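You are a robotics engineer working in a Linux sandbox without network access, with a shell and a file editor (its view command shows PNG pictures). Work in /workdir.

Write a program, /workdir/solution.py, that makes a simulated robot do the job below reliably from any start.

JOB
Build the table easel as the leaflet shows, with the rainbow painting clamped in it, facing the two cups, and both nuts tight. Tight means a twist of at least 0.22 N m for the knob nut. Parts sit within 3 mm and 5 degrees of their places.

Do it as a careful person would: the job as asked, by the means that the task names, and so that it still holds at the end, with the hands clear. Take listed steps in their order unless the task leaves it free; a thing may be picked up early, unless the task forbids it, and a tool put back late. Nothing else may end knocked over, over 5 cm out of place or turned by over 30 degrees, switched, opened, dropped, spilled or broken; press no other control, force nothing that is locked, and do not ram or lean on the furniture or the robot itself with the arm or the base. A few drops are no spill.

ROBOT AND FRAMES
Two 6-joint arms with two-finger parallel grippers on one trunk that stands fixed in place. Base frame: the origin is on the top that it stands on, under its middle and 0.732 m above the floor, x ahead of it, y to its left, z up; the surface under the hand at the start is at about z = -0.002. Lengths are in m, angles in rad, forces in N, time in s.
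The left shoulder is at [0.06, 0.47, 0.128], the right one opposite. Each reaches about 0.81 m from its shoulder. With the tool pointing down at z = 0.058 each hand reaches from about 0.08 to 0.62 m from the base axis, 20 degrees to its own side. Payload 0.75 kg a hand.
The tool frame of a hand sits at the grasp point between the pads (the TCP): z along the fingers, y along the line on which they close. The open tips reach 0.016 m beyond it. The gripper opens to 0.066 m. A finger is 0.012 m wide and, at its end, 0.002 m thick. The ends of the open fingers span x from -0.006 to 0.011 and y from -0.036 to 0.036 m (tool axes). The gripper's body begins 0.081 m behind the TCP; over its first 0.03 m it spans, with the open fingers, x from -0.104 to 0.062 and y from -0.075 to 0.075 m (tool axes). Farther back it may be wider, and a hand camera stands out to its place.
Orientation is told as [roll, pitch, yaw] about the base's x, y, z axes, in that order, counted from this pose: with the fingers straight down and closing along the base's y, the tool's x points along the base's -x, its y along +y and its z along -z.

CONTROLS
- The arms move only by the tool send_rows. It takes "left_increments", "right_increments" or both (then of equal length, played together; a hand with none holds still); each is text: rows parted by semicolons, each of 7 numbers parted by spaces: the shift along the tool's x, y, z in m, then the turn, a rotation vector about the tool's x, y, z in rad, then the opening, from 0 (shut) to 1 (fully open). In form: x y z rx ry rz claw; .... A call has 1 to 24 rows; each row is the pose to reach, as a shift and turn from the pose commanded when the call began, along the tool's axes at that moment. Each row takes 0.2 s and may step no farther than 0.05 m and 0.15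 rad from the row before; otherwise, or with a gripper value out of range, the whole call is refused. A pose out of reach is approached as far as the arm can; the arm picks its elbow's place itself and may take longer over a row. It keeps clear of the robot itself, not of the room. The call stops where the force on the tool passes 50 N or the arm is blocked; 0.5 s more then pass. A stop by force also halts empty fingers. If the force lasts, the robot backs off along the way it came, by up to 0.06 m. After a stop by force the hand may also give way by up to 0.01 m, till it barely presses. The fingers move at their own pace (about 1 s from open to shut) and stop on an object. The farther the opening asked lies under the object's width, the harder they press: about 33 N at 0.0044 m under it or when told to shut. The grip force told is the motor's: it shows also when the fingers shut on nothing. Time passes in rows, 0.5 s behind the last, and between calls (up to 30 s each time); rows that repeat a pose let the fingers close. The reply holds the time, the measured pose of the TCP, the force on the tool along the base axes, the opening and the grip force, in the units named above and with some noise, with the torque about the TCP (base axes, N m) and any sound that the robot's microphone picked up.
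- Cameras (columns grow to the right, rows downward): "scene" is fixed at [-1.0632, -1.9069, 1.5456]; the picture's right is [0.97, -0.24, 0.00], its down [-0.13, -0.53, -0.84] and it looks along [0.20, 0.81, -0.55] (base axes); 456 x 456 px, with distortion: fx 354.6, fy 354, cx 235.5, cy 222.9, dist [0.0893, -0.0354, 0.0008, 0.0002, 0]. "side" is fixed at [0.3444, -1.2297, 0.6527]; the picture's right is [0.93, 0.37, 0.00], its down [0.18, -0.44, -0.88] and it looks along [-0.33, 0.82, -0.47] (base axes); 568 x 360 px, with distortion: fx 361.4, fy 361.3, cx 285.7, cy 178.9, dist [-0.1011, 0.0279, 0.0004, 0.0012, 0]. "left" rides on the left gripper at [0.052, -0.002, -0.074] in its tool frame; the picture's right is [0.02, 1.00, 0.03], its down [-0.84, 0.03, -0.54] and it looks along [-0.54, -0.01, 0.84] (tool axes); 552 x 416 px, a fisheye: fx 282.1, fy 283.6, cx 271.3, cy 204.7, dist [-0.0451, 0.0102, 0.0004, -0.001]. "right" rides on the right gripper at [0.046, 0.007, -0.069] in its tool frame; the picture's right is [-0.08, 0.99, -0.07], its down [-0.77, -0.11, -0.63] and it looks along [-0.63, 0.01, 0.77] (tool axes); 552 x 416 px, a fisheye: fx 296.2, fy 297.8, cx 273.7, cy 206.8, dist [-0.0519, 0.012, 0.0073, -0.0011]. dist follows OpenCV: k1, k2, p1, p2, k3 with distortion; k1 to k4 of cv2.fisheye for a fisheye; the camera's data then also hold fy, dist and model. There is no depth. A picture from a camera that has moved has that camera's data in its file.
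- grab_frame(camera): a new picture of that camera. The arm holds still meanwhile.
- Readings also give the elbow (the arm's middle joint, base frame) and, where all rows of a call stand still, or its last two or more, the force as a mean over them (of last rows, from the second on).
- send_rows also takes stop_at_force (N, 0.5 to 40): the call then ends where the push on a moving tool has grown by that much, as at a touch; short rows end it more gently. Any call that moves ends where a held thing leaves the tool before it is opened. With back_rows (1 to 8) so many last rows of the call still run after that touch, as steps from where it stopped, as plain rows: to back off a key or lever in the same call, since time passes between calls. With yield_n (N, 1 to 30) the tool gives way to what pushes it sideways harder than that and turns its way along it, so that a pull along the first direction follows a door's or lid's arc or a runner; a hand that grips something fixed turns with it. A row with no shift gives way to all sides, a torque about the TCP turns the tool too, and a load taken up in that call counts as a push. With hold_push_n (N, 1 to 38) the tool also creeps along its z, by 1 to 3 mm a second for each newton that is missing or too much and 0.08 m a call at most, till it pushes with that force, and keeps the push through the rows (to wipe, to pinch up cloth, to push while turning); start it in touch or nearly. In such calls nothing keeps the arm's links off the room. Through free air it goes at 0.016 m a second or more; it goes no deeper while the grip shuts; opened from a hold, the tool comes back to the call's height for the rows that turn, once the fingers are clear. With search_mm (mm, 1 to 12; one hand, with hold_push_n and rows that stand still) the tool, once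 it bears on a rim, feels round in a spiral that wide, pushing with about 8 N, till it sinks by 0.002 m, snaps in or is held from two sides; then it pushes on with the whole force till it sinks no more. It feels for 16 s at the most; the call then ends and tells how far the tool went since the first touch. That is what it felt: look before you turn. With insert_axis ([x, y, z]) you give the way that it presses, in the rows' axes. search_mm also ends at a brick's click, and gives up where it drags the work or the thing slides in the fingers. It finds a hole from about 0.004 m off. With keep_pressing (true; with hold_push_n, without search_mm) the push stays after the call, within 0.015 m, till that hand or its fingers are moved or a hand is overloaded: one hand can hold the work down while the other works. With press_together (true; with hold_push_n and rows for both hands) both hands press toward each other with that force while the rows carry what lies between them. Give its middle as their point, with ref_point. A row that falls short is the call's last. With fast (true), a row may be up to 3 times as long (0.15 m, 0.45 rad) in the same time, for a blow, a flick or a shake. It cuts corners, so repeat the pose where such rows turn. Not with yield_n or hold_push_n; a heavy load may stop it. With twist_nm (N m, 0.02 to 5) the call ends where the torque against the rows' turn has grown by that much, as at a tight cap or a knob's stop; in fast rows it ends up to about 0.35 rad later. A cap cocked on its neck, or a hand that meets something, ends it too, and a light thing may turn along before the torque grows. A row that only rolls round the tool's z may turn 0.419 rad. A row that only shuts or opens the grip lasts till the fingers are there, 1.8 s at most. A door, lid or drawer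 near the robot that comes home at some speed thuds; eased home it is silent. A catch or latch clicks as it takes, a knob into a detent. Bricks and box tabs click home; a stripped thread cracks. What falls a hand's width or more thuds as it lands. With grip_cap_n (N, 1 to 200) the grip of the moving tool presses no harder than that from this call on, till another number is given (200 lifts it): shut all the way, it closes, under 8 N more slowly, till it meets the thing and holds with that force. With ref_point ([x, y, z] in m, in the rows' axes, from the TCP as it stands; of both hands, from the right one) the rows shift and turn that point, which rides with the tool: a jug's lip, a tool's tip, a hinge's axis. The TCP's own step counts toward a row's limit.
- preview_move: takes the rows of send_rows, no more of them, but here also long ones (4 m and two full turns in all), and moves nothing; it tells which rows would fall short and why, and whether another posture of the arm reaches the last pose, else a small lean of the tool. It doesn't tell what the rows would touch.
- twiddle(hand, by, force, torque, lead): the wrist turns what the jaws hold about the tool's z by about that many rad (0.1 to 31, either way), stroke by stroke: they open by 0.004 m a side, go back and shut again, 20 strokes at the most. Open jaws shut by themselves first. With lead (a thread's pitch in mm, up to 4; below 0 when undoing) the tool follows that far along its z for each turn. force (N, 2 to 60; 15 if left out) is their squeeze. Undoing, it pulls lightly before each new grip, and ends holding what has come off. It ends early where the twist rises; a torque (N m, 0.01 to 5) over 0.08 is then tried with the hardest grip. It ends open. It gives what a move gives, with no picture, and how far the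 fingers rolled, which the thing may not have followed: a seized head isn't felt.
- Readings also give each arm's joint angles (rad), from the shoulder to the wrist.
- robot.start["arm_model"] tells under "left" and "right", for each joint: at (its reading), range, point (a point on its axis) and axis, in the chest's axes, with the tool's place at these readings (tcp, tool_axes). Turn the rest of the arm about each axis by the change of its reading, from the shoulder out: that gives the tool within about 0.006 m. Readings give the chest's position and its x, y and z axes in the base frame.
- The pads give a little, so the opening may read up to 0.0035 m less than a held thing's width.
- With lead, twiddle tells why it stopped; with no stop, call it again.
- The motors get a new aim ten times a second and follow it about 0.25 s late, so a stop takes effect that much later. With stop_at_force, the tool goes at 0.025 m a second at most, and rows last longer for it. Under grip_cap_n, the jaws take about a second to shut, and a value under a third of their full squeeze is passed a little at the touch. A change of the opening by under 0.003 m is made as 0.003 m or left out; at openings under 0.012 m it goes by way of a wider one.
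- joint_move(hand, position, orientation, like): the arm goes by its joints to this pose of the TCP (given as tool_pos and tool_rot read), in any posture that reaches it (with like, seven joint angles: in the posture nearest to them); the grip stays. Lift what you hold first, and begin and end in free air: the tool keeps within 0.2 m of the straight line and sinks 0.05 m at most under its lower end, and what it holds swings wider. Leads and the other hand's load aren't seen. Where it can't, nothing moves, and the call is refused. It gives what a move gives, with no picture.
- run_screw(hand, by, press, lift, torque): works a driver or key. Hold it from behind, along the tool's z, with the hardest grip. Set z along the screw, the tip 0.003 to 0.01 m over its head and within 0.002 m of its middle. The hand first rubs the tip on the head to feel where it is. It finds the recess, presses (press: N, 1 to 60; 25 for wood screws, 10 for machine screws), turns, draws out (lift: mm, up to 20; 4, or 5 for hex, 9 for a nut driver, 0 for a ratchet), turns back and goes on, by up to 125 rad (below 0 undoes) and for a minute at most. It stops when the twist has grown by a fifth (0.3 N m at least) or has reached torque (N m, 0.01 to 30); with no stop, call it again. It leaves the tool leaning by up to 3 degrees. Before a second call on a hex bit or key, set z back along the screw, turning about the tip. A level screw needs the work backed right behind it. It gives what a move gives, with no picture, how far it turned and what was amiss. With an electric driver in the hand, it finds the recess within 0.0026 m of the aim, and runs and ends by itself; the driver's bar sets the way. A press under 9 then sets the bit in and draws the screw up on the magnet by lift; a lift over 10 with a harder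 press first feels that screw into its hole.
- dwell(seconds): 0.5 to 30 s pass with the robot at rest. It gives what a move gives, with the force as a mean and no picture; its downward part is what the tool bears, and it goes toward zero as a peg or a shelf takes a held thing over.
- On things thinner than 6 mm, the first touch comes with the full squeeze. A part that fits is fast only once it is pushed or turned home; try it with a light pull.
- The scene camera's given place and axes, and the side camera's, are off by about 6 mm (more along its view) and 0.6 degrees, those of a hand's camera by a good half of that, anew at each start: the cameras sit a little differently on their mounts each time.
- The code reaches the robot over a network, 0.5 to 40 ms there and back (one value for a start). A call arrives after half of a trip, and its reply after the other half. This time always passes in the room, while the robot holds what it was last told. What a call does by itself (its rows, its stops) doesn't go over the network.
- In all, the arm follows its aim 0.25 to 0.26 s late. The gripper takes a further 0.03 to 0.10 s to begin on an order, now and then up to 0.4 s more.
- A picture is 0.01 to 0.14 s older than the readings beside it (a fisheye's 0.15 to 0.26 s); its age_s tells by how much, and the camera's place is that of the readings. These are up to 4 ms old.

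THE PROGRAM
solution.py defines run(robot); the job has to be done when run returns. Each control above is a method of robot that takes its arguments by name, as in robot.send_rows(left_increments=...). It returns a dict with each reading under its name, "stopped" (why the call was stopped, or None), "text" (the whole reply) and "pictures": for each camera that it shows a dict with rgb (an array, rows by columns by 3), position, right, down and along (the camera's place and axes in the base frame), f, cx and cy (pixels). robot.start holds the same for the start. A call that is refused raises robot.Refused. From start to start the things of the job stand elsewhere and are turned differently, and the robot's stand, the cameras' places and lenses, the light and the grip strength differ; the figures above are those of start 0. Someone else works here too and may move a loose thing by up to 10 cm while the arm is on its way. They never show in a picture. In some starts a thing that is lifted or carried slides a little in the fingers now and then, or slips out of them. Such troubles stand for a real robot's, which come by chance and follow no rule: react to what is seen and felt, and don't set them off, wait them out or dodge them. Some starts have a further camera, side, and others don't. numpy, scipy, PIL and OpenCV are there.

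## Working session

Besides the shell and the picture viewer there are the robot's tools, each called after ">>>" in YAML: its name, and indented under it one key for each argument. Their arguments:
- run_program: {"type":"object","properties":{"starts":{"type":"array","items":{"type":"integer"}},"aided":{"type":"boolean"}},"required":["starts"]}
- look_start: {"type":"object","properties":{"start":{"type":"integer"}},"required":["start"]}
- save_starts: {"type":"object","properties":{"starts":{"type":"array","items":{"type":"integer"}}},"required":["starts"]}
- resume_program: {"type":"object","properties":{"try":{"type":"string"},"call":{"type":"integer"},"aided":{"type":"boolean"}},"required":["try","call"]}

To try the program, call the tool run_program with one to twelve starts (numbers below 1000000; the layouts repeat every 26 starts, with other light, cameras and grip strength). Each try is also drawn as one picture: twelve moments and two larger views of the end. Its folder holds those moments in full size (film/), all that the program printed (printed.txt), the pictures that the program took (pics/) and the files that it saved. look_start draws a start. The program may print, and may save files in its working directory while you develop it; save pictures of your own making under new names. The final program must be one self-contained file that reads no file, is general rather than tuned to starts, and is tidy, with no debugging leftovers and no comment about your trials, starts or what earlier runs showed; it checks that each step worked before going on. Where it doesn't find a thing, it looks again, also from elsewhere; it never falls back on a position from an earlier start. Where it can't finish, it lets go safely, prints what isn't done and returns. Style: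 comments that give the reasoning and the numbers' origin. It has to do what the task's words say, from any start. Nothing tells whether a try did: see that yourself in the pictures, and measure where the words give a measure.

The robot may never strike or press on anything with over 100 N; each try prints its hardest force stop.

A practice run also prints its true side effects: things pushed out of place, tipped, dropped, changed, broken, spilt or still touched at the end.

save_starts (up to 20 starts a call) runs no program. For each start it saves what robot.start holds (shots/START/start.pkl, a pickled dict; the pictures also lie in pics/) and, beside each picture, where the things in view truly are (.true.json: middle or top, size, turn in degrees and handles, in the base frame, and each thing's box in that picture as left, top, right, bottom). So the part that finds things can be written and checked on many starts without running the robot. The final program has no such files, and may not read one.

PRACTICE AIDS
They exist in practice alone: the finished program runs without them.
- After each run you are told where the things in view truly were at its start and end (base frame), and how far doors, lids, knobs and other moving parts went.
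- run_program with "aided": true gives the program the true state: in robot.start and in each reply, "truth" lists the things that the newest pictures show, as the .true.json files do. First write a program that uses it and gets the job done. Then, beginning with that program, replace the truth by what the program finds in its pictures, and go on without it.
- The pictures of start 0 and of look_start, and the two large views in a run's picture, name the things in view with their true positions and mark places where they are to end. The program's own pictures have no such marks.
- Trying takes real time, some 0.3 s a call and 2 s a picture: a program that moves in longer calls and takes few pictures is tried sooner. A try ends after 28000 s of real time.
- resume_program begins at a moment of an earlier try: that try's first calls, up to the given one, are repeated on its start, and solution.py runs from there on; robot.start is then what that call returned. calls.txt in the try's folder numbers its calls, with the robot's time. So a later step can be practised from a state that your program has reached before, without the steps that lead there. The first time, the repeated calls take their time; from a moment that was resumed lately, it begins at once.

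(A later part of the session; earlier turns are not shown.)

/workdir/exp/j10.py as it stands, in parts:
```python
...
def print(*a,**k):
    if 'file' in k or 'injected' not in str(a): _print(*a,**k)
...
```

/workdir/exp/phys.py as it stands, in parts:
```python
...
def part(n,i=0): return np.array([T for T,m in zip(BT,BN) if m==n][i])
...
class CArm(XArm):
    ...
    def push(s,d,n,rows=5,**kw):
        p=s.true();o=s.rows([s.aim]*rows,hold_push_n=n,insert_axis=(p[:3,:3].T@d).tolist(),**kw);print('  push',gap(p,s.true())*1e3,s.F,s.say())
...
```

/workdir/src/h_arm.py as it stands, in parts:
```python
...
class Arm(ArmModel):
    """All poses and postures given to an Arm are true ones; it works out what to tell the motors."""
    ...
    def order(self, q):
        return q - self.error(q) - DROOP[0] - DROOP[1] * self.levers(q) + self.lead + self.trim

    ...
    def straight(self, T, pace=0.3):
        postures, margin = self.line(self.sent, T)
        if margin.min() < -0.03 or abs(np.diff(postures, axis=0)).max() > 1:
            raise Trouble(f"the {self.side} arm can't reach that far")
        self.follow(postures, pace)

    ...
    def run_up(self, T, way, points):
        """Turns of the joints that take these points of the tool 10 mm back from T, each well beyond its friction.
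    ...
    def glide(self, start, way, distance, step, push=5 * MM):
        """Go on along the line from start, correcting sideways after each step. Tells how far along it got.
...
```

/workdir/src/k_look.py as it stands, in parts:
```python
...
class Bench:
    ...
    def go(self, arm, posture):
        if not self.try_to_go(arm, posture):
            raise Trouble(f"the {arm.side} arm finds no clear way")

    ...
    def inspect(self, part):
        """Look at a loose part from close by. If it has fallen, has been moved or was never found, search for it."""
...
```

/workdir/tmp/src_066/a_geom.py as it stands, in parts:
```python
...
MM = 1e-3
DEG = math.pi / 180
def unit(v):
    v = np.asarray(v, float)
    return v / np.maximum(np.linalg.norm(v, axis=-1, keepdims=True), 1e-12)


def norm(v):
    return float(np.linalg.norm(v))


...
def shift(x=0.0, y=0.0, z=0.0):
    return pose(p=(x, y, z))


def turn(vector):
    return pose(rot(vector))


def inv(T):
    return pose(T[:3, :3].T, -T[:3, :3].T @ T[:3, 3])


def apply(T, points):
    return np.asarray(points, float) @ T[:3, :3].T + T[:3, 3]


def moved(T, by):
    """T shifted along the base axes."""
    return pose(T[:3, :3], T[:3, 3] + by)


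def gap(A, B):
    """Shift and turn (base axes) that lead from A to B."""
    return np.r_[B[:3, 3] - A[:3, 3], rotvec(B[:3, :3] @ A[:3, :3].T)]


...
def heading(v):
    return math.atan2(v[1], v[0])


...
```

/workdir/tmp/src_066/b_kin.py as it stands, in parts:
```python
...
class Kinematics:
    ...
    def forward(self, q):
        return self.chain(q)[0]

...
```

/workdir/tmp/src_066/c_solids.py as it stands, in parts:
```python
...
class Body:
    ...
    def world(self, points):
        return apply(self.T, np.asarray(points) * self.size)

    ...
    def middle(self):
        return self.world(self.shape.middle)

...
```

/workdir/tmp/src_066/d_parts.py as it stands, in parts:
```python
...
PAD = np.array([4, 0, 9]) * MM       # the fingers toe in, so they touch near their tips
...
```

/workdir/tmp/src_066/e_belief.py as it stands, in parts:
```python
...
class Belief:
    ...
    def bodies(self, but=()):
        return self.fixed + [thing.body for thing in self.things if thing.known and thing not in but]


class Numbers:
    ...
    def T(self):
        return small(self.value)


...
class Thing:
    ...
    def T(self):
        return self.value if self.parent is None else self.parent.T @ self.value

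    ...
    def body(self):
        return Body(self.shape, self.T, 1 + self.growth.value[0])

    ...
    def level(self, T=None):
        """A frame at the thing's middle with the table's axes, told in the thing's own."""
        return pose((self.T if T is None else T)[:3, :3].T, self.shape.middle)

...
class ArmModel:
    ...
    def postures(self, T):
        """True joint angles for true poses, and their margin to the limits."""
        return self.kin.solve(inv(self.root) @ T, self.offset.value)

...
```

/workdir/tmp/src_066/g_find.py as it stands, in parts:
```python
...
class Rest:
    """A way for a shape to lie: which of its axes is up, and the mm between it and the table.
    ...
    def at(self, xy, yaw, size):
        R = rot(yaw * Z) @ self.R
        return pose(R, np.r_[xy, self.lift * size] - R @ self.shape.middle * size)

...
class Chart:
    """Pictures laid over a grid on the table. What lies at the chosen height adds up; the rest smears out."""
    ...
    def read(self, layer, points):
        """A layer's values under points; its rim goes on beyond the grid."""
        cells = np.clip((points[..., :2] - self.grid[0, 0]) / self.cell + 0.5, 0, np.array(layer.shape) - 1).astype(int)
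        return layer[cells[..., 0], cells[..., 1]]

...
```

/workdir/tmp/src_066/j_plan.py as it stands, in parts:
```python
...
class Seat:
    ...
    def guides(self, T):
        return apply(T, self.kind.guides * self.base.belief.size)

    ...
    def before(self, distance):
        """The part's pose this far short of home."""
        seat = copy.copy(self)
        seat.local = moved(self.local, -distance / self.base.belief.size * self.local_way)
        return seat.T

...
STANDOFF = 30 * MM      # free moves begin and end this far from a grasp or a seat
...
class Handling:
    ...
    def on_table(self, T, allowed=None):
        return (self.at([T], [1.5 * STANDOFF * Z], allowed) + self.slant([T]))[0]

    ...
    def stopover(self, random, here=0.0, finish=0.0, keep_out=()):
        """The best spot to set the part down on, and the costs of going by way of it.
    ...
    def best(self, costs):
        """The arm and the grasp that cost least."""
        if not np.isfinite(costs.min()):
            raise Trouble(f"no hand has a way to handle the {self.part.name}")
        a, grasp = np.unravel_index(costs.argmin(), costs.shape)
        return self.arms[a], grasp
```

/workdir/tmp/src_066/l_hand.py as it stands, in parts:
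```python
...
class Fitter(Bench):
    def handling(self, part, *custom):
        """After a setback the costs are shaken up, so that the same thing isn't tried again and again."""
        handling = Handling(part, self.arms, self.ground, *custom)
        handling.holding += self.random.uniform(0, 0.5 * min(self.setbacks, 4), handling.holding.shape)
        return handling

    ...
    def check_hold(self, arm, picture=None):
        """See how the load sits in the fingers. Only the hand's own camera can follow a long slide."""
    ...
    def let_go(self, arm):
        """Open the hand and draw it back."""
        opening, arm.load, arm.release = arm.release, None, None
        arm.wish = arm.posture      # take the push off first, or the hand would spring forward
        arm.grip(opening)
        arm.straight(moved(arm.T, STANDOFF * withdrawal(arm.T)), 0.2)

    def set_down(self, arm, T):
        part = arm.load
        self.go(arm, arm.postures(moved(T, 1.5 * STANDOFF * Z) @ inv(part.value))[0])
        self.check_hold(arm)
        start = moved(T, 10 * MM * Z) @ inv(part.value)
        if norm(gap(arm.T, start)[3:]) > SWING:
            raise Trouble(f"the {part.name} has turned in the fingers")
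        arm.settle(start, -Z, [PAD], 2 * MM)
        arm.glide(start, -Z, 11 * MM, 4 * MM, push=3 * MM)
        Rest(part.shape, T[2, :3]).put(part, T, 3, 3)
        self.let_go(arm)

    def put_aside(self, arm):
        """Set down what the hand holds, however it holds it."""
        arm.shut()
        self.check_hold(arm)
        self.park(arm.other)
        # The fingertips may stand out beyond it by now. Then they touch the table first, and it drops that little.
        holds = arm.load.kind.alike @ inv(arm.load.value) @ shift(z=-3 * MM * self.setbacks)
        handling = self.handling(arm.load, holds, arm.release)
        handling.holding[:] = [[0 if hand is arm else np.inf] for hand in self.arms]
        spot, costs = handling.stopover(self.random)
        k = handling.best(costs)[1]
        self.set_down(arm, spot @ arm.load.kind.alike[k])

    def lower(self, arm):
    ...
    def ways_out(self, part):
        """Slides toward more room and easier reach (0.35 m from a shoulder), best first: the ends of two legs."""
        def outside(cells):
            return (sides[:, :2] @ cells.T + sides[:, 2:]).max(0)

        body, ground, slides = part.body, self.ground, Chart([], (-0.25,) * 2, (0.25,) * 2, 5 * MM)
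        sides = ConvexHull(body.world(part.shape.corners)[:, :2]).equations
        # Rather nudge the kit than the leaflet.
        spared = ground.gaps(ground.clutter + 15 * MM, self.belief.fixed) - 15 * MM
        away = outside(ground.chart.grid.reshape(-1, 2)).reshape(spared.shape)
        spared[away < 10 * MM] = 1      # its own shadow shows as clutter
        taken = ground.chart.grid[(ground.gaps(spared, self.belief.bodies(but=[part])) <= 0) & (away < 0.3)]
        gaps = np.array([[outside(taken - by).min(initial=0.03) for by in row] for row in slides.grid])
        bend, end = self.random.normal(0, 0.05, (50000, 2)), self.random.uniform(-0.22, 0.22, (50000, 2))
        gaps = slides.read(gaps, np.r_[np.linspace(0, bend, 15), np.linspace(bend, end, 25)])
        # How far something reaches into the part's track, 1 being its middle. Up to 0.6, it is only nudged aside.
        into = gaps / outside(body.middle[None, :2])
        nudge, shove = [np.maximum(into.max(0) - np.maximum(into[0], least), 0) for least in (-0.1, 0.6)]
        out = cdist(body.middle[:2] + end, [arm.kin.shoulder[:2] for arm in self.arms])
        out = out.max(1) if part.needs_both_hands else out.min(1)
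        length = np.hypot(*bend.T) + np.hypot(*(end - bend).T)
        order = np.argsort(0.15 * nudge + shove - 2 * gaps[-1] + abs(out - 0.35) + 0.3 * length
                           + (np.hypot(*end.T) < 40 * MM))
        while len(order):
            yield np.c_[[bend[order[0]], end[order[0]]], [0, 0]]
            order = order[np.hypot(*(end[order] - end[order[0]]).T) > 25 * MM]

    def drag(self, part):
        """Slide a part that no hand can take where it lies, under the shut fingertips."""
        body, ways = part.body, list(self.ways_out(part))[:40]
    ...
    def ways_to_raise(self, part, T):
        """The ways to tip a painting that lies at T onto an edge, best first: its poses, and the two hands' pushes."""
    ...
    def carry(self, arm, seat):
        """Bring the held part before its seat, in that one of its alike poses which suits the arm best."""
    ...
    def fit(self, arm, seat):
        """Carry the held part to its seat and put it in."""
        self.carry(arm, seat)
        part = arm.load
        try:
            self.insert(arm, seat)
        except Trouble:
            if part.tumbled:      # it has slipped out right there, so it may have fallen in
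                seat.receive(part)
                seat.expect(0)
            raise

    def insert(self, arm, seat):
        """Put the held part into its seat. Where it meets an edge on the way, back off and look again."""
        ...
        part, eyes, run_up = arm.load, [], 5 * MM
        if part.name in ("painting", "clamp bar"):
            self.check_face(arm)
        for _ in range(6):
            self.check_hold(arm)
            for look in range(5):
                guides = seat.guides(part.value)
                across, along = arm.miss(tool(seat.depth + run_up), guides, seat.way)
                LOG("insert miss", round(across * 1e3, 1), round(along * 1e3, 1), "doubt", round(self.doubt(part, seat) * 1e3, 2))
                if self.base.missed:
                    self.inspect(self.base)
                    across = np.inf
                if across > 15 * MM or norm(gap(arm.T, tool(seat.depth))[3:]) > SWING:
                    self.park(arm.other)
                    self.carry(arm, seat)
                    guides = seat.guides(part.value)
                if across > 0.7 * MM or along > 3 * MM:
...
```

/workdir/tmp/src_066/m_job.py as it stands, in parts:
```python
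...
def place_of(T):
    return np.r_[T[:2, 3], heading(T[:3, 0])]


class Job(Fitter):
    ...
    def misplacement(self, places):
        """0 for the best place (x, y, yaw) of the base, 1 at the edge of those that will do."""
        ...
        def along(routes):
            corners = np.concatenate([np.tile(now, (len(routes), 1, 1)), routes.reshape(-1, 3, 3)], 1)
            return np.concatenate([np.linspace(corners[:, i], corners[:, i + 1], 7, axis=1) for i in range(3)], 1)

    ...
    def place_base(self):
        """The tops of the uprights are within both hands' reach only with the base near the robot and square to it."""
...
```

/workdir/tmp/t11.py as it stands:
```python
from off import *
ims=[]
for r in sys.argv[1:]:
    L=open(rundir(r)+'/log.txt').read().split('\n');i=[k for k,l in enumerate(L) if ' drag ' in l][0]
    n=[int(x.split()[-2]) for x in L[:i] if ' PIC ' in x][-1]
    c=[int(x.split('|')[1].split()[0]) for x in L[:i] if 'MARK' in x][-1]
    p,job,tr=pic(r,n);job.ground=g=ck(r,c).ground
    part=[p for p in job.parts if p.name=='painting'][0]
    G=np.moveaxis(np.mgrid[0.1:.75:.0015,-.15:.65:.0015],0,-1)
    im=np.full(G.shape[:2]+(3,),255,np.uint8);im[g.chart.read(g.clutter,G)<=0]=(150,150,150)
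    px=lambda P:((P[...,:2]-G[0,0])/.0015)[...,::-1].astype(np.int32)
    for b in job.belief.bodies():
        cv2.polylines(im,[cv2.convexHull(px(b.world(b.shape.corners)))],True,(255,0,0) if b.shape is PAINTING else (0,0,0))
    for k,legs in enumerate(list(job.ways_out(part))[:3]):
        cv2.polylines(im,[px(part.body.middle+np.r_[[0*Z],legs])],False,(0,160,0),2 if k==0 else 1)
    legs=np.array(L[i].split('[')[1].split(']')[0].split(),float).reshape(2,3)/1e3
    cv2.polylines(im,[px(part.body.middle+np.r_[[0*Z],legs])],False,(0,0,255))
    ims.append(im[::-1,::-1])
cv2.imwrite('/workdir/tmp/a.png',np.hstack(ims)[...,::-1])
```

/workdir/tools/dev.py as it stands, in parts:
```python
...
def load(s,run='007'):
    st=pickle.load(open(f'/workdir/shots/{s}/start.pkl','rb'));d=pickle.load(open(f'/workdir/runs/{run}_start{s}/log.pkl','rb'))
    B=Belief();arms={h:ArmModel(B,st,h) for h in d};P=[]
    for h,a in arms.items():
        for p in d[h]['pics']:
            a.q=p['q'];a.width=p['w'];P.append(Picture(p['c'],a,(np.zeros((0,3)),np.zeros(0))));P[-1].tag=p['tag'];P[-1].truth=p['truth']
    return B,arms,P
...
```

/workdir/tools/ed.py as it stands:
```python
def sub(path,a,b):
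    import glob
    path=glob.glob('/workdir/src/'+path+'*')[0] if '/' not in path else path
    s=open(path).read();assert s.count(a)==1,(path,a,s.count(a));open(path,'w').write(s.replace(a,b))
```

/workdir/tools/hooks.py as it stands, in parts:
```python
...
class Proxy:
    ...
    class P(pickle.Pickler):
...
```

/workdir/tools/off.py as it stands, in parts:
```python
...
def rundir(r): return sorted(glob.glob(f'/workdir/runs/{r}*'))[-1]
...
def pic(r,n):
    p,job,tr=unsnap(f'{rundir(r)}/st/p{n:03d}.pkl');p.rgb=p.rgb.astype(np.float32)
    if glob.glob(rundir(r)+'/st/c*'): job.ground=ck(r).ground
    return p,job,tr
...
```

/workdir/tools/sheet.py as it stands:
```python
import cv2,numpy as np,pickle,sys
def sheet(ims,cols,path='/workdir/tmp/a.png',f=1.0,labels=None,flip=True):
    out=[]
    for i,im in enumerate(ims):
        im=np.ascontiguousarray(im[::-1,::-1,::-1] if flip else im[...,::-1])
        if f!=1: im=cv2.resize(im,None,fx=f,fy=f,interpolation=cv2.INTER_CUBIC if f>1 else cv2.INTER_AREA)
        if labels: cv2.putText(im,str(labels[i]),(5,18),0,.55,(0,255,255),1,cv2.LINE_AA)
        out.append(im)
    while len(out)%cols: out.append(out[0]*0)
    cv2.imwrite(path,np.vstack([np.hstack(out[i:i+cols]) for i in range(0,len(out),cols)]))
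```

```bash
cd /workdir && cat tools/dev.py | head -20; cat > tmp/t20.py <<'EOF'
from off import *
import off,time
import builtins
def L(*a,level=1): print(*a)
off.LOG=L
Arm.run_up.__globals__['LOG']=L
import re
for r in sys.argv[1:]:
    lines=open(rundir(r)+'/log.txt').read().split('\n');seen=set()
    for i,l in enumerate(lines):
        if 'insert miss' in l:
            n=[int(x.split()[-2]) for x in lines[:i] if ' PIC ' in x][-1]
            p,job,tr=pic(r,n)
            arm=[a for a in job.arms if a.load][0];arm.ground=job.ground;part=arm.load
            seats=[s for s in job.seats if s.kind is part.kind and not s.part]
            seat=min(seats,key=lambda s:norm(gap(s.before(s.depth),part.T)[:3]))
            key=job.seats.index(seat)
            if (key,1) in seen: continue
            if (key,0) not in seen: seen.add((key,0));continue
            seen.add((key,1))
            print(r,n,part.name,end=' ');t=time.time()
            arm.run_up(seat.before(seat.depth+.005)@inv(part.value),seat.way,seat.guides(part.value))
    print(time.time()-t)
EOF
tools/py tmp/t20.py 066_start219 066_start220
```

```text
import sys,glob,pickle,time;sys.path.insert(0,'/workdir/tools')
for _f in sorted(glob.glob('/workdir/src/*.py')): exec(compile(open(_f).read(),_f,'exec'))
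VERB=0
def LOG(*a,level=1):
    if VERB: print(*a)
def MARK(*a): pass
def TRUE(*a): return ''
from sheet import sheet
from truth import truth
np.set_printoptions(precision=2,suppress=True,linewidth=220)
SHAPES={'easel base':BASE,'upright':UPRIGHT,'foot rail':FOOT_RAIL,'ledge peg':PEG,'ledge':LEDGE,'rainbow painting':PAINTING,'clamp bar':CLAMP_BAR,'head rail':HEAD_RAIL,'knob nut':NUT,'steel cup':CUP}
def scale_of(T): return np.mean([t['size'][0]*1e3/n for t in T for k,n in(('easel base',200),('ledge',168),('head rail',160)) if t['name']==k]+[t['size'][2]*1e3/254 for t in T if t['name']=='upright'])
def overlay(p,belief,f=2,mask=True):
    p.locate();im=p.rgb.copy()
    if mask: im[p.sight<1]=im[p.sight<1]*.7+[0,0,70]
    im=cv2.resize(im.astype(np.uint8),None,fx=f,fy=f,interpolation=cv2.INTER_CUBIC)
    for t in belief.things:
        if t.known:
            o=Outline(p,t.body,belief.bodies(but=[t]))
            for u,s in zip(o.pixels,o.faint): cv2.circle(im,tuple(int(round((a*f+(f-1)/2)*16)) for a in u),int(7*f),(0,0,255) if s else (0,255,0),-1,cv2.LINE_AA,4)
066_start219 47 upright   run_up 0 [21.7  3.9 21.7  3.9]
066_start219 55 upright   run_up 0 [19.2 24.1 19.2 24.1]
066_start219 86 foot rail   run_up 67 [25.6  0.3 13.6 12.9]
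066_start219 111 peg   run_up 0 [14.1 21.  14.1 21. ]
066_start219 118 peg   run_up 0 [17.  18.9 17.  18.9]
066_start219 139 ledge   run_up 0 [25.2 23.4 25.2 23.4]
066_start219 157 painting   run_up 130 [-1.6 -5.9 11.1 12. ]
066_start219 185 clamp bar   run_up 0 [12.3 16.9 12.3 16.9]
066_start219 203 head rail   run_up 0 [15.1 13.2 15.1 13.2]
066_start219 224 nut   run_up 2 [-0.8  4.9 13.2 18.9]
066_start219 242 nut   run_up 0 [27.1 24.9 27.1 24.9]
066_start219 334 cup   run_up 128 [22.7 -0.1 22.6 21.1]
066_start219 347 cup   run_up 0 [19.8 12.7 19.8 12.7]
0.06643056869506836
066_start220 57 upright   run_up 0 [23.5 19.9 23.5 19.9]
066_start220 80 upright   run_up 0 [20.1 20.8 20.1 20.8]
066_start220 95 foot rail   run_up 67 [ 26.9 -10.3  13.6   1.2]
066_start220 110 peg   run_up 0 [14.3 21.1 14.3 21.1]
066_start220 118 peg   run_up 0 [15.7 22.5 15.7 22.5]
066_start220 133 ledge   run_up 0 [28.4 10.7 28.4 10.7]
066_start220 151 painting   run_up 128 [27.7 -5.7 27.6 11.2]
066_start220 195 clamp bar   run_up 1 [ 3.3  9.1 12.3 15.3]
066_start220 230 head rail   run_up 67 [ 0.6  6.  53.4  7.7]
066_start220 246 nut   run_up 1 [ 5.6 10.8 13.8 18.9]
066_start220 256 nut   run_up 2 [ 2.5  7.6 14.9 18.4]
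0.05261850357055664
```

```bash
cd /workdir && cat > tmp/e2.py <<'EOF'
from ed import sub
sub('l_','''    def set_down(self, arm, T):''','''    def draw_off(self, arm, away):
        """Take the shut tips off a part. They open a little, so that it can't stay caught between them."""
        arm.straight(moved(arm.T, 8 * MM * away), 0.1)
        arm.release = 12 * MM
        self.let_go(arm)

    def set_down(self, arm, T):''')
sub('l_','''            arm.straight(T, 0.2)
        self.let_go(arm)
''','''            arm.straight(T, 0.2)
        self.draw_off(arm, Z)
''')
sub('l_','''        for arm in self.arms:
            self.let_go(arm)
''','''        for push in pushes:
            self.draw_off(push.arm, part.T[:3, :3] @ push.face)
''')
sub('m_','''            if self.base.missed:
                self.inspect(self.base)
            elif unchecked:''','''            if self.base.missed or self.misplacement(place_of(self.base.T)) > 1.8:
                self.place_base(1.8)
            elif unchecked:''')
EOF
grep -n "TROUBLE\|MARK foot" runs/066_start242/log.txt | cut -c1-150; grep -n "TROUBLE" runs/066_start220/log.txt | cut -c1-150; cat exp/j10.py
```

```text
674:1| 656 TROUBLE injected
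681:1| 658 TROUBLE no hand has a way to handle the upright
978:1| 814 MARK foot rail real 967 cpu 173 clock 796.7 rss 621
1048:1|1625 TROUBLE injected
1058:1|1627 TROUBLE no hand has a way to handle the foot rail
1066:1|1629 TROUBLE no hand has a way to handle the foot rail
1074:1|1631 TROUBLE no hand has a way to handle the foot rail
1082:1|1633 TROUBLE no hand has a way to handle the foot rail
1090:1|1635 TROUBLE no hand has a way to handle the foot rail
1128:1|1658 MARK foot rail real 1206 cpu 192 clock 953.4 rss 621
1398:1|2533 TROUBLE the foot rail is no longer where it was
1417:1|2537 MARK foot rail real 1384 cpu 221 clock 1097.0 rss 621
2180:1|3289 TROUBLE the foot rail is no longer where it was
434:1| 691 TROUBLE injected
797:1| 936 TROUBLE injected
990:1|1382 TROUBLE injected
1233:1|1570 TROUBLE injected
1440:1|1960 TROUBLE injected
1975:1|3161 TROUBLE injected
2357:1|4618 TROUBLE injected
2519:1|5162 TROUBLE injected
2746:1|5480 TROUBLE the right hand's goal has moved too far
2747:1|5481 TROUBLE the right arm can't reach that far
2777:1|5492 TROUBLE the right hand's goal has moved too far
2778:1|5493 TROUBLE the right arm can't reach that far
2807:1|5502 TROUBLE the right hand's goal has moved too far
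2808:1|5503 TROUBLE the right arm can't reach that far
2840:1|5512 TROUBLE the right hand's goal has moved too far
_insert=Fitter.insert
def insert(s,arm,seat):
    done=DEV.setdefault('inj',set())
    if arm.load.name not in done:
        done.add(arm.load.name);raise Trouble('injected')
    return _insert(s,arm,seat)
Fitter.insert=insert
_print=print
def print(*a,**k):
    if 'file' in k or 'injected' not in str(a): _print(*a,**k)
def run(robot):
    job=begin(robot)
    try:
        job.work();mark('end');print([n for n,_ in job.plan][:1],DEV['calls'])
    except Exception: LOG(traceback.format_exc()[-500:],level=0)
    flush_pic()
```

```bash
cd /workdir && sed -n '975,1130p' runs/066_start242/log.txt | grep -v "^2" | cut -c1-170 | head -40; cat > tmp/t21.py <<'EOF'
from off import *
p,job,tr=pic('066_start242',int(sys.argv[1]))
arm=[a for a in job.arms if a.load][0]
for a in job.arms: a.ground=job.ground
print(arm.side,arm.load.name,job.setbacks,arm.release,inv(arm.load.value))
for sb in (1,3,5):
    holds = arm.load.kind.alike @ inv(arm.load.value) @ shift(z=-3 * MM * sb)
    h = job.handling(arm.load, holds, arm.release)
    h.holding[:] = [[0 if hand is arm else np.inf] for hand in job.arms]
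    poses,spots=h.spots(job.random)
    print(len(poses),np.isfinite(spots.min((1,2))).sum())
    ok=np.flatnonzero(np.isfinite(spots.min((1,2))))
    good=[k for k in ok if np.isfinite(h.on_table(poses[k],spots[k]).min())]
    print('good',len(good),np.array([poses[k][:2,3] for k in good[:12]]).T)
    spot,c=h.stopover(job.random);print(spot if spot is None else spot[:3,3],c.min())
g=job.ground
G=np.moveaxis(np.mgrid[-0.05:.75:.002,-.7:.7:.002],0,-1)
im=np.full(G.shape[:2]+(3,),255,np.uint8);im[g.chart.read(g.room,G)<=0]=(210,210,210);im[g.chart.read(g.clutter,G)<=0]=(150,150,150)
px=lambda P:((P[...,:2]-G[0,0])/.002)[...,::-1].astype(np.int32)
for b in job.belief.bodies(): cv2.polylines(im,[cv2.convexHull(px(b.world(b.shape.corners)))],True,(0,0,0))
for k,T in enumerate(poses): cv2.circle(im,tuple(map(int,px(T[:3,3]))),1,(0,200,0) if k in good else (0,0,255) if k in ok else (255,0,0),-1)
cv2.imwrite('/workdir/tmp/a.png',im[::-1,::-1,::-1])
EOF
```

```text
1| 814 look_at upright 0.86 [0.32 0.04 0.11] TRUE [ 0.8 -0.5  0.3] tilt 0
1| 814 MARK fit the foot rail real 967 cpu 173 clock 796.7 rss 621
1| 814 MARK foot rail real 967 cpu 173 clock 796.7 rss 621
1| 817 PIC 97 right
1|1537 fetch foot rail direct inf by table 7.792167350095174 here 0.5874583615198284 finish 0.4998786988882523
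1|1537 take left foot rail [0.   0.   3.56] [-0.5   0.   -0.87] [-0.87  0.    0.5 ]
1|1543 PIC 98 left
1|1549 settle 6 0.8 0.2
1|1550 PIC 99 left
1|1555 gone [-1.16 -0.62 -0.79  0.8   1.18  0.19] width 29.0
1|1557 PIC 100 left
1|1561 PIC 101 left
1|1562 settle 1 0.9 0.0
1|1572 PIC 102 left
1|1608 fetch foot rail direct 2.343641141238894 by table 6.524519476119217 here 0.5858755734734511 finish 0.49952665610276636
1|1608 take left foot rail [66.    0.    3.69] [-0.71  0.   -0.71] [-0.71  0.    0.71]
1|1611 PIC 103 left
1|1612 settle 1 0.4 0.5
1|1613 PIC 104 left
1|1619 gone [ 1.13  0.3  -1.11 -0.83 -5.11 -0.97] width 29.0
1|1621 PIC 105 left
1|1625 TROUBLE injected
1|1627 PIC 106 left
1|1627 TROUBLE no hand has a way to handle the foot rail
1|1629 PIC 107 left
1|1629 TROUBLE no hand has a way to handle the foot rail
1|1631 PIC 108 left
1|1631 TROUBLE no hand has a way to handle the foot rail
1|1633 PIC 109 left
1|1633 TROUBLE no hand has a way to handle the foot rail
1|1635 PIC 110 left
1|1635 TROUBLE no hand has a way to handle the foot rail
1|1654 SAID send_rows ['heard: thud'] None
1|1655 MARK fit the foot rail real 1201 cpu 191 clock 949.0 rss 621
1|1658 PIC 111 left
1|1658 MARK foot rail real 1206 cpu 192 clock 953.4 rss 621
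1|1660 PIC 112 left
```

```bash
cd /workdir && tools/py tmp/t21.py 106; sed -n '1040,1060p' runs/066_start242/log.txt | cut -c1-120; cp tmp/a.png tmp/b.png; tools/py tools/off.py 066_start242 105,106 "f=1,cols=2"
```

```text
left foot rail 2 0.04217126393828544 [[ 0.6  -0.01  0.8  -0.07]
 [ 0.02 -1.   -0.03  0.  ]
 [ 0.8   0.03 -0.6   0.01]
 [ 0.    0.    0.    1.  ]]
500 0
good 0 []
[ 0.5  -0.43  0.01] inf
500 0
good 0 []
[0.54 0.5  0.01] inf
500 0
good 0 []
[0.5  0.38 0.02] inf
2|1615   glide 16.1 [  5.5   1.6 -13.6  -8.   -2.7   1. ] [-1.3, -1.2, 2.2]
2|1616   glide 24.1 [  8.1   3.  -22.1  -2.6  -1.3   1.3] [-0.2, 0.3, 1.8]
2|1617   glide 30.3 [  9.9   3.5 -26.7   0.6   0.6  -0.5] [-0.5, -1.4, 2.6]
2|1618   glide 31.8 [ 10.7   3.8 -28.8   1.    1.5  -1.2] [-0.8, -0.9, 3.3]
1|1619 gone [ 1.13  0.3  -1.11 -0.83 -5.11 -0.97] width 29.0
1|1621 PIC 105 left
2|1621   fit base 0.1 331 0.85 1.0
2|1621   fit foot rail 0.7 130 0.93 1.1
1|1625 TROUBLE injected
1|1627 PIC 106 left
2|1627   fit base 0.1 149 0.78 0.5
2|1627   fit base 3 149 0.74 0.4
2|1627   fit upright 0.1 39 0.51 0.8
2|1627   fit nut 0.1 32 0.97 0.4
2|1627   fit peg 0.1 28 0.83 0.5
2|1627   fit peg 0.1 16 0.91 0.2
2|1627   fit foot rail 0.7 148 0.43 7.4
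2|1627   fit foot rail 5 147 0.84 1.3
1|1627 TROUBLE no hand has a way to handle the foot rail
1|1629 PIC 107 left
2|1629   fit base 0.1 146 0.82 0.1
```

View /workdir/tmp/a.png

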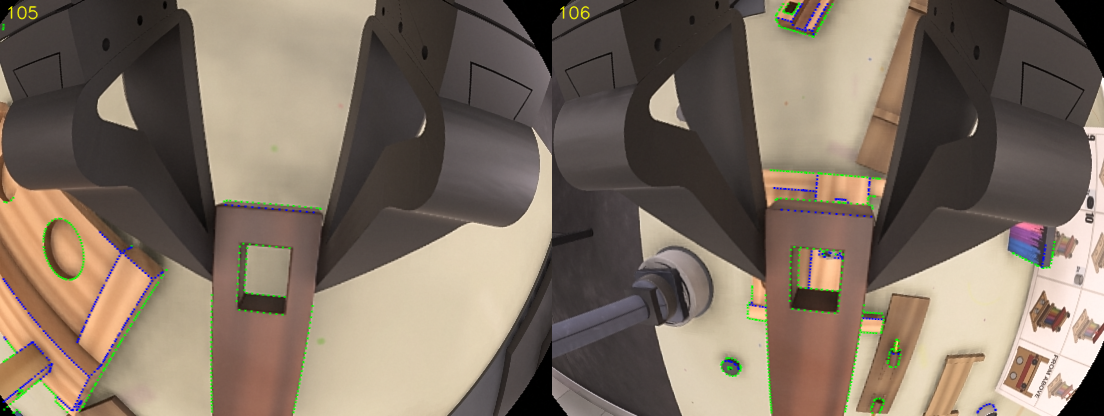

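```bash
cd /workdir && cat > tmp/e2.py <<'EOF'
from ed import sub
sub('l_','''    def set_down(self, arm, T):
        part = arm.load
        self.go(arm, arm.postures(moved(T, 1.5 * STANDOFF * Z) @ inv(part.value))[0])
        self.check_hold(arm)
        start = moved(T, 10 * MM * Z) @ inv(part.value)
''','''    def draw_off(self, arm, away):
        """Take the shut tips off a part. They open a little, so that it can't stay caught between them."""
        arm.straight(moved(arm.T, 8 * MM * away), 0.1)
        arm.release = 12 * MM
        self.let_go(arm)

    def set_down(self, arm, T, give=np.eye(4)):
        """Set the load down at T. give is how far the fingers are to have turned or slid on it by then."""
        part = arm.load
        lowest = apply(T @ inv(part.value) @ give @ part.value, part.shape.corners * self.belief.size)[:, 2].min()
        touching = moved(T, max(-lowest, 0) * Z)
        self.go(arm, arm.postures(moved(touching, 1.5 * STANDOFF * Z) @ inv(part.value) @ give)[0])
        self.check_hold(arm)
        start = moved(touching, 10 * MM * Z) @ inv(part.value) @ give
''')
sub('l_','arm.glide(start, -Z, 11 * MM, 4 * MM, push=3 * MM)','arm.glide(start, -Z, 11 * MM + abs(lowest), 4 * MM, push=3 * MM)')
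sub('l_','''        # The fingertips may stand out beyond it by now. Then they touch the table first, and it drops that little.
        holds = arm.load.kind.alike @ inv(arm.load.value) @ shift(z=-3 * MM * self.setbacks)
        handling = self.handling(arm.load, holds, arm.release)
        handling.holding[:] = [[0 if hand is arm else np.inf] for hand in self.arms]
        spot, costs = handling.stopover(self.random)
        k = handling.best(costs)[1]
        self.set_down(arm, spot @ arm.load.kind.alike[k])
''','''        # It may have swung or slid so that it can't be laid flat. Then the table turns it back, or it drops a little.
        part, pad = arm.load, shift(*PAD)
        gives = [pad @ turn(a * DEG * self.setbacks * Y) @ shift(z=-3 * MM * self.setbacks) @ inv(pad)
                 for a in (0, -6, 6)]
        holds = part.kind.alike[:, None] @ inv(part.value) @ gives
        handling = self.handling(part, holds.reshape(-1, 4, 4), arm.release)
        handling.holding[:] = np.inf
        handling.holding[self.arms.index(arm)] = np.tile([0, 2, 2], len(holds))
        spot, costs = handling.stopover(self.random)
        same, give = divmod(handling.best(costs)[1], len(gives))
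        self.set_down(arm, spot @ part.kind.alike[same], gives[give])
''')
sub('l_','''            arm.straight(T, 0.2)
        self.let_go(arm)
''','''            arm.straight(T, 0.2)
        self.draw_off(arm, Z)
''')
sub('l_','''        for arm in self.arms:
            self.let_go(arm)
''','''        for push in pushes:
            self.draw_off(push.arm, part.T[:3, :3] @ push.face)
''')
sub('l_','''        self.carry(arm, seat)
        part = arm.load
        try:
            self.insert(arm, seat)
        except Trouble:
            if part.tumbled:      # it has slipped out right there, so it may have fallen in
''','''        part = arm.load
        try:
            self.carry(arm, seat)
            self.insert(arm, seat)
        except Trouble:
            if part.tumbled and norm(gap(part.T, seat.T)[:2]) < 60 * MM:      # slipping out there, it may have fallen in
''')
sub('m_','''            if self.base.missed:
                self.inspect(self.base)
            elif unchecked:''','''            if self.base.missed:
                self.inspect(self.base)
                if self.setbacks and self.misplacement(place_of(self.base.T)) > 1.5:
                    self.place_base()
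            elif unchecked:''')
EOF
tools/py tmp/e2.py; awk 'length>120 && !/LOG\(/ {print FILENAME": "FNR": "length}' src/*.py; sed -i 's/job.ground=g=ck(r,c).ground/job.ground=g=ck(r,c).ground/' tmp/t11.py; tools/py tmp/t11.py 066_start216 066_start242 065_start228
```

```text
src/h_arm.py: 166: 122
src/l_hand.py: 354: 121
```

View /workdir/tmp/a.png

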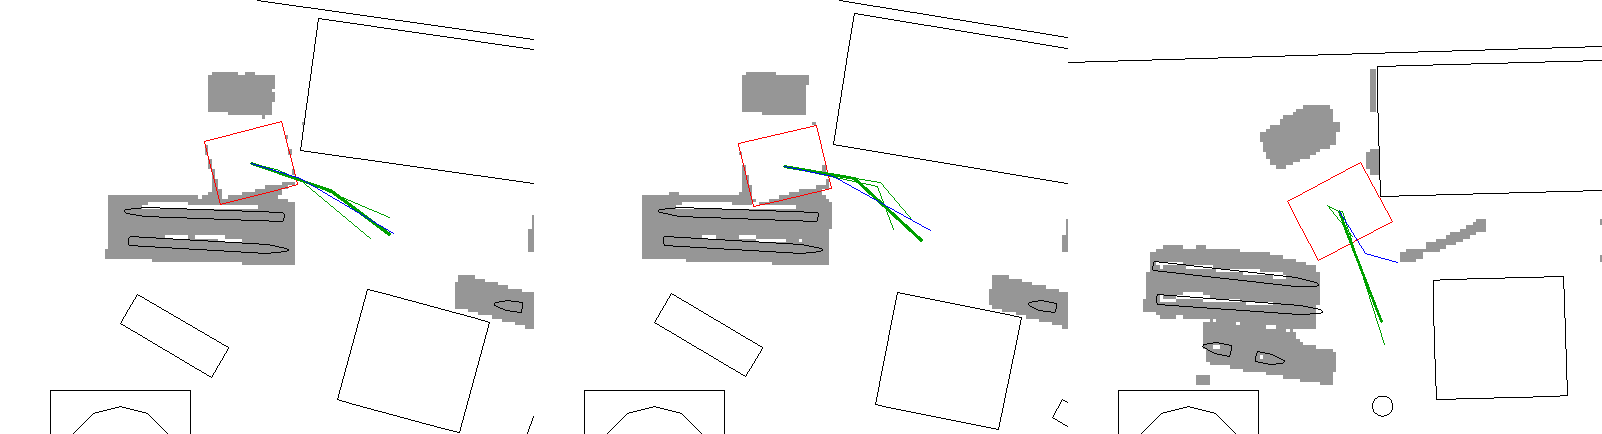

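```bash
cd /workdir && cat > tmp/e3.py <<'EOF'
from ed import sub
sub('h_','''        behind = [min((apply(T, points) - apply(tool, points)) @ way) for tool in self.root @ self.kin.forward(q + backs)]
''','''        tools = self.root @ self.kin.forward(q + backs)
        behind = [min((apply(T, points) - apply(tool, points)) @ way) for tool in tools]
''')
sub('l_','# slipping out there, it may have fallen in','# lost there, it may have fallen in')
sub('l_','''best first: the ends of two legs."""''','''best first: the ends of three legs.

        The first is short and leads away from what is near. Else a corner that lies on a board would pull it along.
        """''')
sub('l_','''        bend, end = self.random.normal(0, 0.05, (50000, 2)), self.random.uniform(-0.22, 0.22, (50000, 2))
        gaps = slides.read(gaps, np.r_[np.linspace(0, bend, 15), np.linspace(bend, end, 25)])''','''        off = 25 * MM * unit((body.middle[:2] - taken[outside(taken) < 30 * MM]).sum(0))
        bend, end = self.random.normal(0, 0.05, (50000, 2)), self.random.uniform(-0.22, 0.22, (50000, 2))
        gaps = slides.read(gaps, np.r_[np.linspace(off, bend, 15), np.linspace(bend, end, 25)])''')
sub('l_','length = np.hypot(*bend.T) +','length = np.hypot(*(bend - off).T) +')
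sub('l_','yield np.c_[[bend[order[0]], end[order[0]]], [0, 0]]','yield np.c_[[off, bend[order[0]], end[order[0]]], np.zeros(3)]')
sub('l_','legs[1, :2], yaw','legs[-1, :2], yaw')
EOF
tools/py tmp/e3.py; grep -n "def unit" -A4 src/a_geom.py; sed -i 's/legs=np.array(L\[i\].split(.\[.)\[1\].split(.\].)\[0\].split(),float).reshape(2,3)/legs=np.array(L[i].split("[")[1].split("]")[0].split(),float).reshape(-1,3)/' tmp/t11.py; tools/py tmp/t11.py 066_start216 066_start242 065_start228 061_start174; tools/py tmp/t9.py "ea ribs,leaflet,ea stand" 066_start216 2>&1 | head; cat tmp/t9.py; for r in 066_start216 066_start242 065_start228 061_start174; do grep -m1 "MARK stand the" runs/$r/log.txt; done
```

```text
34:def unit(v):
35-    v = np.asarray(v, float)
36-    return v / np.maximum(np.linalg.norm(v, axis=-1, keepdims=True), 1e-12)
37-
38-
066_start216 019 find the parts leaflet [0.597, -0.03, 0.131] -99.0 off 6.11
066_start216 051 stand the painting up leaflet [0.608, -0.074, 0.131] -98.0 off 1.19
from off import *
for r in sys.argv[2:]:
    last={}
    for f in sorted(glob.glob(rundir(r)+'/st/p*')):
        p,job,tr=unsnap(f)
        for t in tr:
            if t['name'] in sys.argv[1].split(','):
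                v=np.r_[t['centre'][:2],t['yaw']/500]
                if norm(v-last.get(t['name'],0))>.006: print(r,f[-7:-4],job.plan[0][0],t['name'],t['centre'],t['yaw'],'off %.2f'%job.misplacement(place_of(job.base.T)) if job.base.known else '');last[t['name']]=v
1| 699 MARK stand the painting up real 615 cpu 124 clock 304.8 rss 622
1| 557 MARK stand the painting up real 521 cpu 112 clock 317.2 rss 621
1| 123 MARK stand the painting up real 414 cpu 87 clock 229.8 rss 677
1| 130 MARK stand the painting up real 484 cpu 108 clock 266.6 rss 627
```

View /workdir/tmp/a.png

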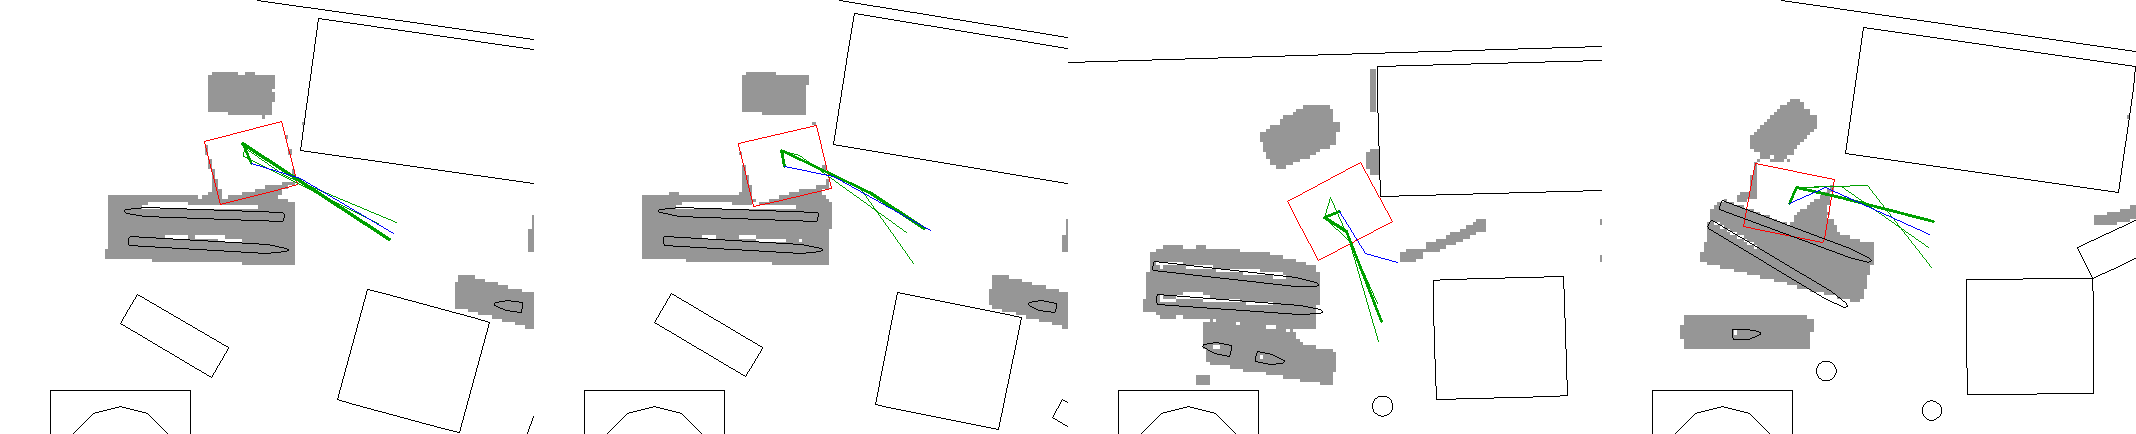

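```bash
cd /workdir && grep -n "class Ground" -A42 src/g_find.py; grep -n "def read" -A8 src/g_find.py
```

```text
185:class Ground:
186-    """Where the table is bare, leaving the kit's parts aside: not under a board, a stand or a neighbour's things.
187-
188-    room holds the distance to the next spot that isn't known to be bare, clutter to one that is known not to be.
189-    """
190-
191-    def __init__(self):
192-        self.chart = Chart([], *BENCH, 5 * MM)
193-        self.votes = np.zeros(self.chart.grid.shape[:2])
194-        self.room = self.clutter = self.votes + 1
195-
196-    def update(self, pictures, bodies):
197-        self.chart.pictures = pictures
198-        points = np.dstack([self.chart.grid, 0 * self.votes])
199-        for picture, pixels, shown, far in self.chart.views(0):
200-            light, rg, gb = [tone[picture.cell(pixels[shown])] for tone in picture.tones]
201-            bare = (light > -0.45) & (abs(rg) < 0.13) & (abs(rg + gb) < 0.17)
202-            open_view = cast(bodies, picture.eye, unit(points[shown] - picture.eye))[4] < 0
203-            # A board hides some bare table from each side, so one sight of the table outweighs two of a board.
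204-            self.votes[shown] += open_view * np.where(bare, 2.5, -1) / far ** 2
205-        for body in bodies:
206-            if body.shape is not LEAFLET and abs(body.world(body.shape.corners)[:, 2].min()) < 2 * MM:
207-                under = body.distance(points + 2 * MM * Z) < np.where(self.votes == 0, 25 * MM, 4 * MM)
208-                self.votes[under] = np.maximum(self.votes[under], 1)
209-        speck = np.ones((3, 3))
210-        taken = ndimage.binary_closing(ndimage.binary_opening(self.votes <= 0, speck), speck, 2)
211-        self.room = ndimage.distance_transform_edt(~taken) * self.chart.cell
212-        self.clutter = ndimage.distance_transform_edt(~(taken & (self.votes < 0))) * self.chart.cell
213-
214-    def gaps(self, layer, bodies):
215-        """One of the two layers with bodies added to it; below zero inside whatever is in the way."""
216-        points = np.dstack([self.chart.grid, 0 * layer])
217-        layer = np.min([layer] + [body.distance(points + min(body.middle[2], 15 * MM) * Z) for body in bodies], 0)
218-        return layer - ndimage.distance_transform_edt(layer <= 0) * self.chart.cell
56:    def read(self, layer, points):
57-        """A layer's values under points; its rim goes on beyond the grid."""
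58-        cells = np.clip((points[..., :2] - self.grid[0, 0]) / self.cell + 0.5, 0, np.array(layer.shape) - 1).astype(int)
59-        return layer[cells[..., 0], cells[..., 1]]
60-
61-    def edges(self, stuff, height):
62-        """For 12 directions, 0 to 1 in each cell: is there an edge with the material on that side?"""
63-        if (stuff, height) not in self.layers:
64-            weights = np.ones(self.grid.shape[:2], np.float32)
```

```bash
cd /workdir && cat > tmp/e4.py <<'EOF'
import re
p='/workdir/src/l_hand.py';s=open(p).read()
a=s.index('        def outside(cells):');b=s.index('        while len(order):')
s=s[:a]+'''        def outside(cells):
            return (sides[:, :2] @ cells.T + sides[:, 2:]).max(0)

        def reaches_in(cells):
            """How far these cells reach into the part's outline along each route, 1 being its middle."""
            gaps = np.array([[outside(cells - by).min(initial=0.03) for by in row] for row in slides.grid])
            return slides.read(gaps, routes) / outside(body.middle[None, :2])

        body, ground, slides = part.body, self.ground, Chart([], (-0.25,) * 2, (0.25,) * 2, 5 * MM)
        sides, grid = ConvexHull(body.world(part.shape.corners)[:, :2]).equations, ground.chart.grid
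        away = outside(grid.reshape(-1, 2)).reshape(ground.clutter.shape)
        clutter = ground.clutter + (away < 10 * MM)      # its own shadow shows as clutter
        taken = grid[(ground.gaps(clutter, self.belief.bodies(but=[part])) <= 0) & (away < 0.3)]
        fixed = grid[(ground.gaps(clutter + 1, self.belief.fixed) <= 0) & (away < 0.3)]
        off = 25 * MM * unit((body.middle[:2] - taken[outside(taken) < 30 * MM]).sum(0))
        bend, end = self.random.normal(0, 0.05, (50000, 2)), self.random.uniform(-0.22, 0.22, (50000, 2))
        routes = np.r_[np.linspace(off, bend, 15), np.linspace(bend, end, 25)]
        # A board that reaches in by up to 0.6 is only nudged aside. The leaflet shouldn't be touched at all.
        into, into_fixed = reaches_in(taken), reaches_in(fixed)
        nudge, shove, knock = [np.maximum(depth.max(0) - np.maximum(depth[0], least), 0)
                               for depth, least in ((into, -0.1), (into, 0.6), (into_fixed, 0))]
        out = cdist(body.middle[:2] + end, [arm.kin.shoulder[:2] for arm in self.arms])
        out = out.max(1) if part.needs_both_hands else out.min(1)
        length = np.hypot(*(bend - off).T) + np.hypot(*(end - bend).T)
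        order = np.argsort(0.15 * nudge + shove + 2 * knock + 0.1 * into[-1] + abs(out - 0.35) + 0.3 * length
                           + (np.hypot(*end.T) < 40 * MM))
'''+s[b:]
open(p,'w').write(s)
EOF
tools/py tmp/e4.py; tools/py tmp/t11.py 066_start216 066_start242 065_start228 061_start174
```

```text
(no output)
```

View /workdir/tmp/a.png

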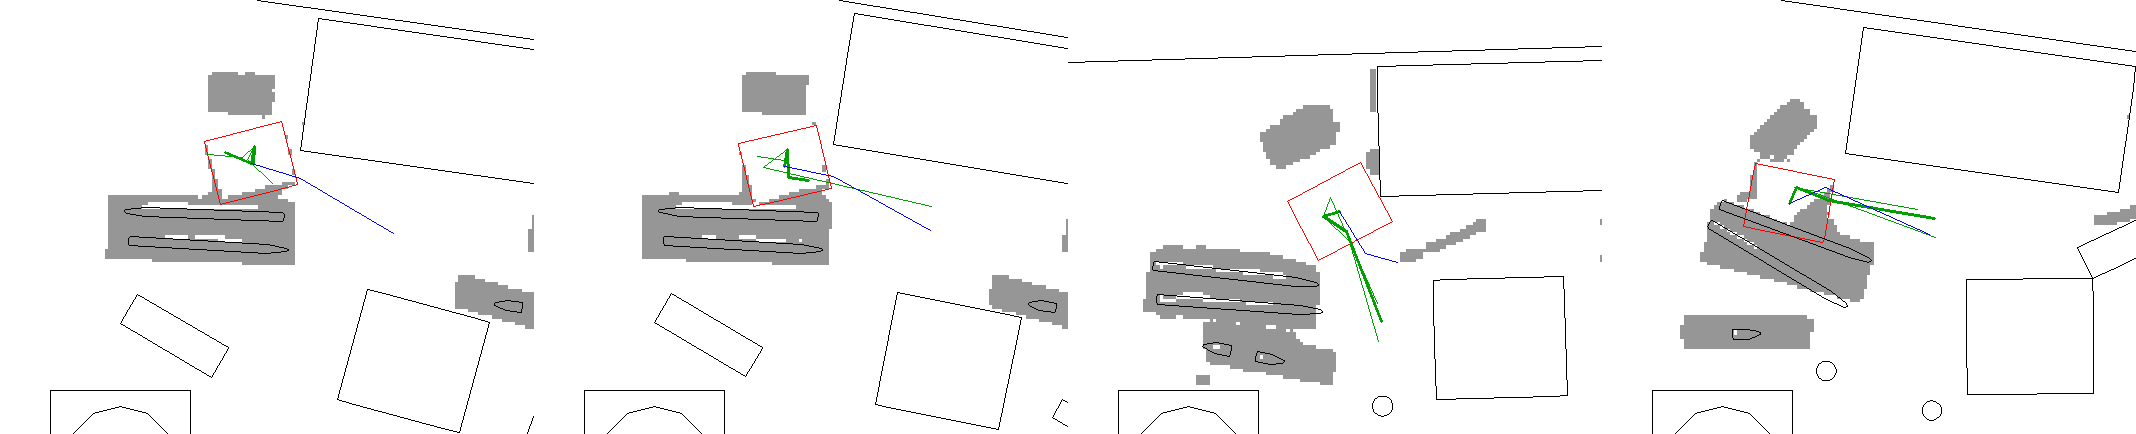

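```bash
cd /workdir && cat > tmp/e5.py <<'EOF'
from ed import sub
sub('/workdir/tmp/t11.py','''    for k,legs in enumerate(list(job.ways_out(part))[:3]):
''','''    for a in job.arms: a.ground=g
    ways=list(job.ways_out(part))[:40];level = Rest(part.shape, np.sign(part.T[2, 1]) * Y);yaw = heading(part.T[:3, :3] @ level.R[0])
    use=list(itertools.islice(((j,w) for j,w in enumerate(ways) if len(job.ways_to_raise(part,level.at(part.body.middle[:2] + w[-1, :2], yaw, job.belief.size)))>20),3))
    print(r,[j for j,w in use])
    for k,(j,legs) in enumerate(use):
''')
EOF
tools/py tmp/e5.py; time tools/py tmp/t11.py 066_start216 066_start242 065_start228 061_start174
```

```text
066_start216 [13, 20, 24]
066_start242 [10, 12, 16]
065_start228 [8, 9, 20]
061_start174 [0, 1, 2]
real	1m35.286s
user	1m34.767s
sys	0m0.352s
```

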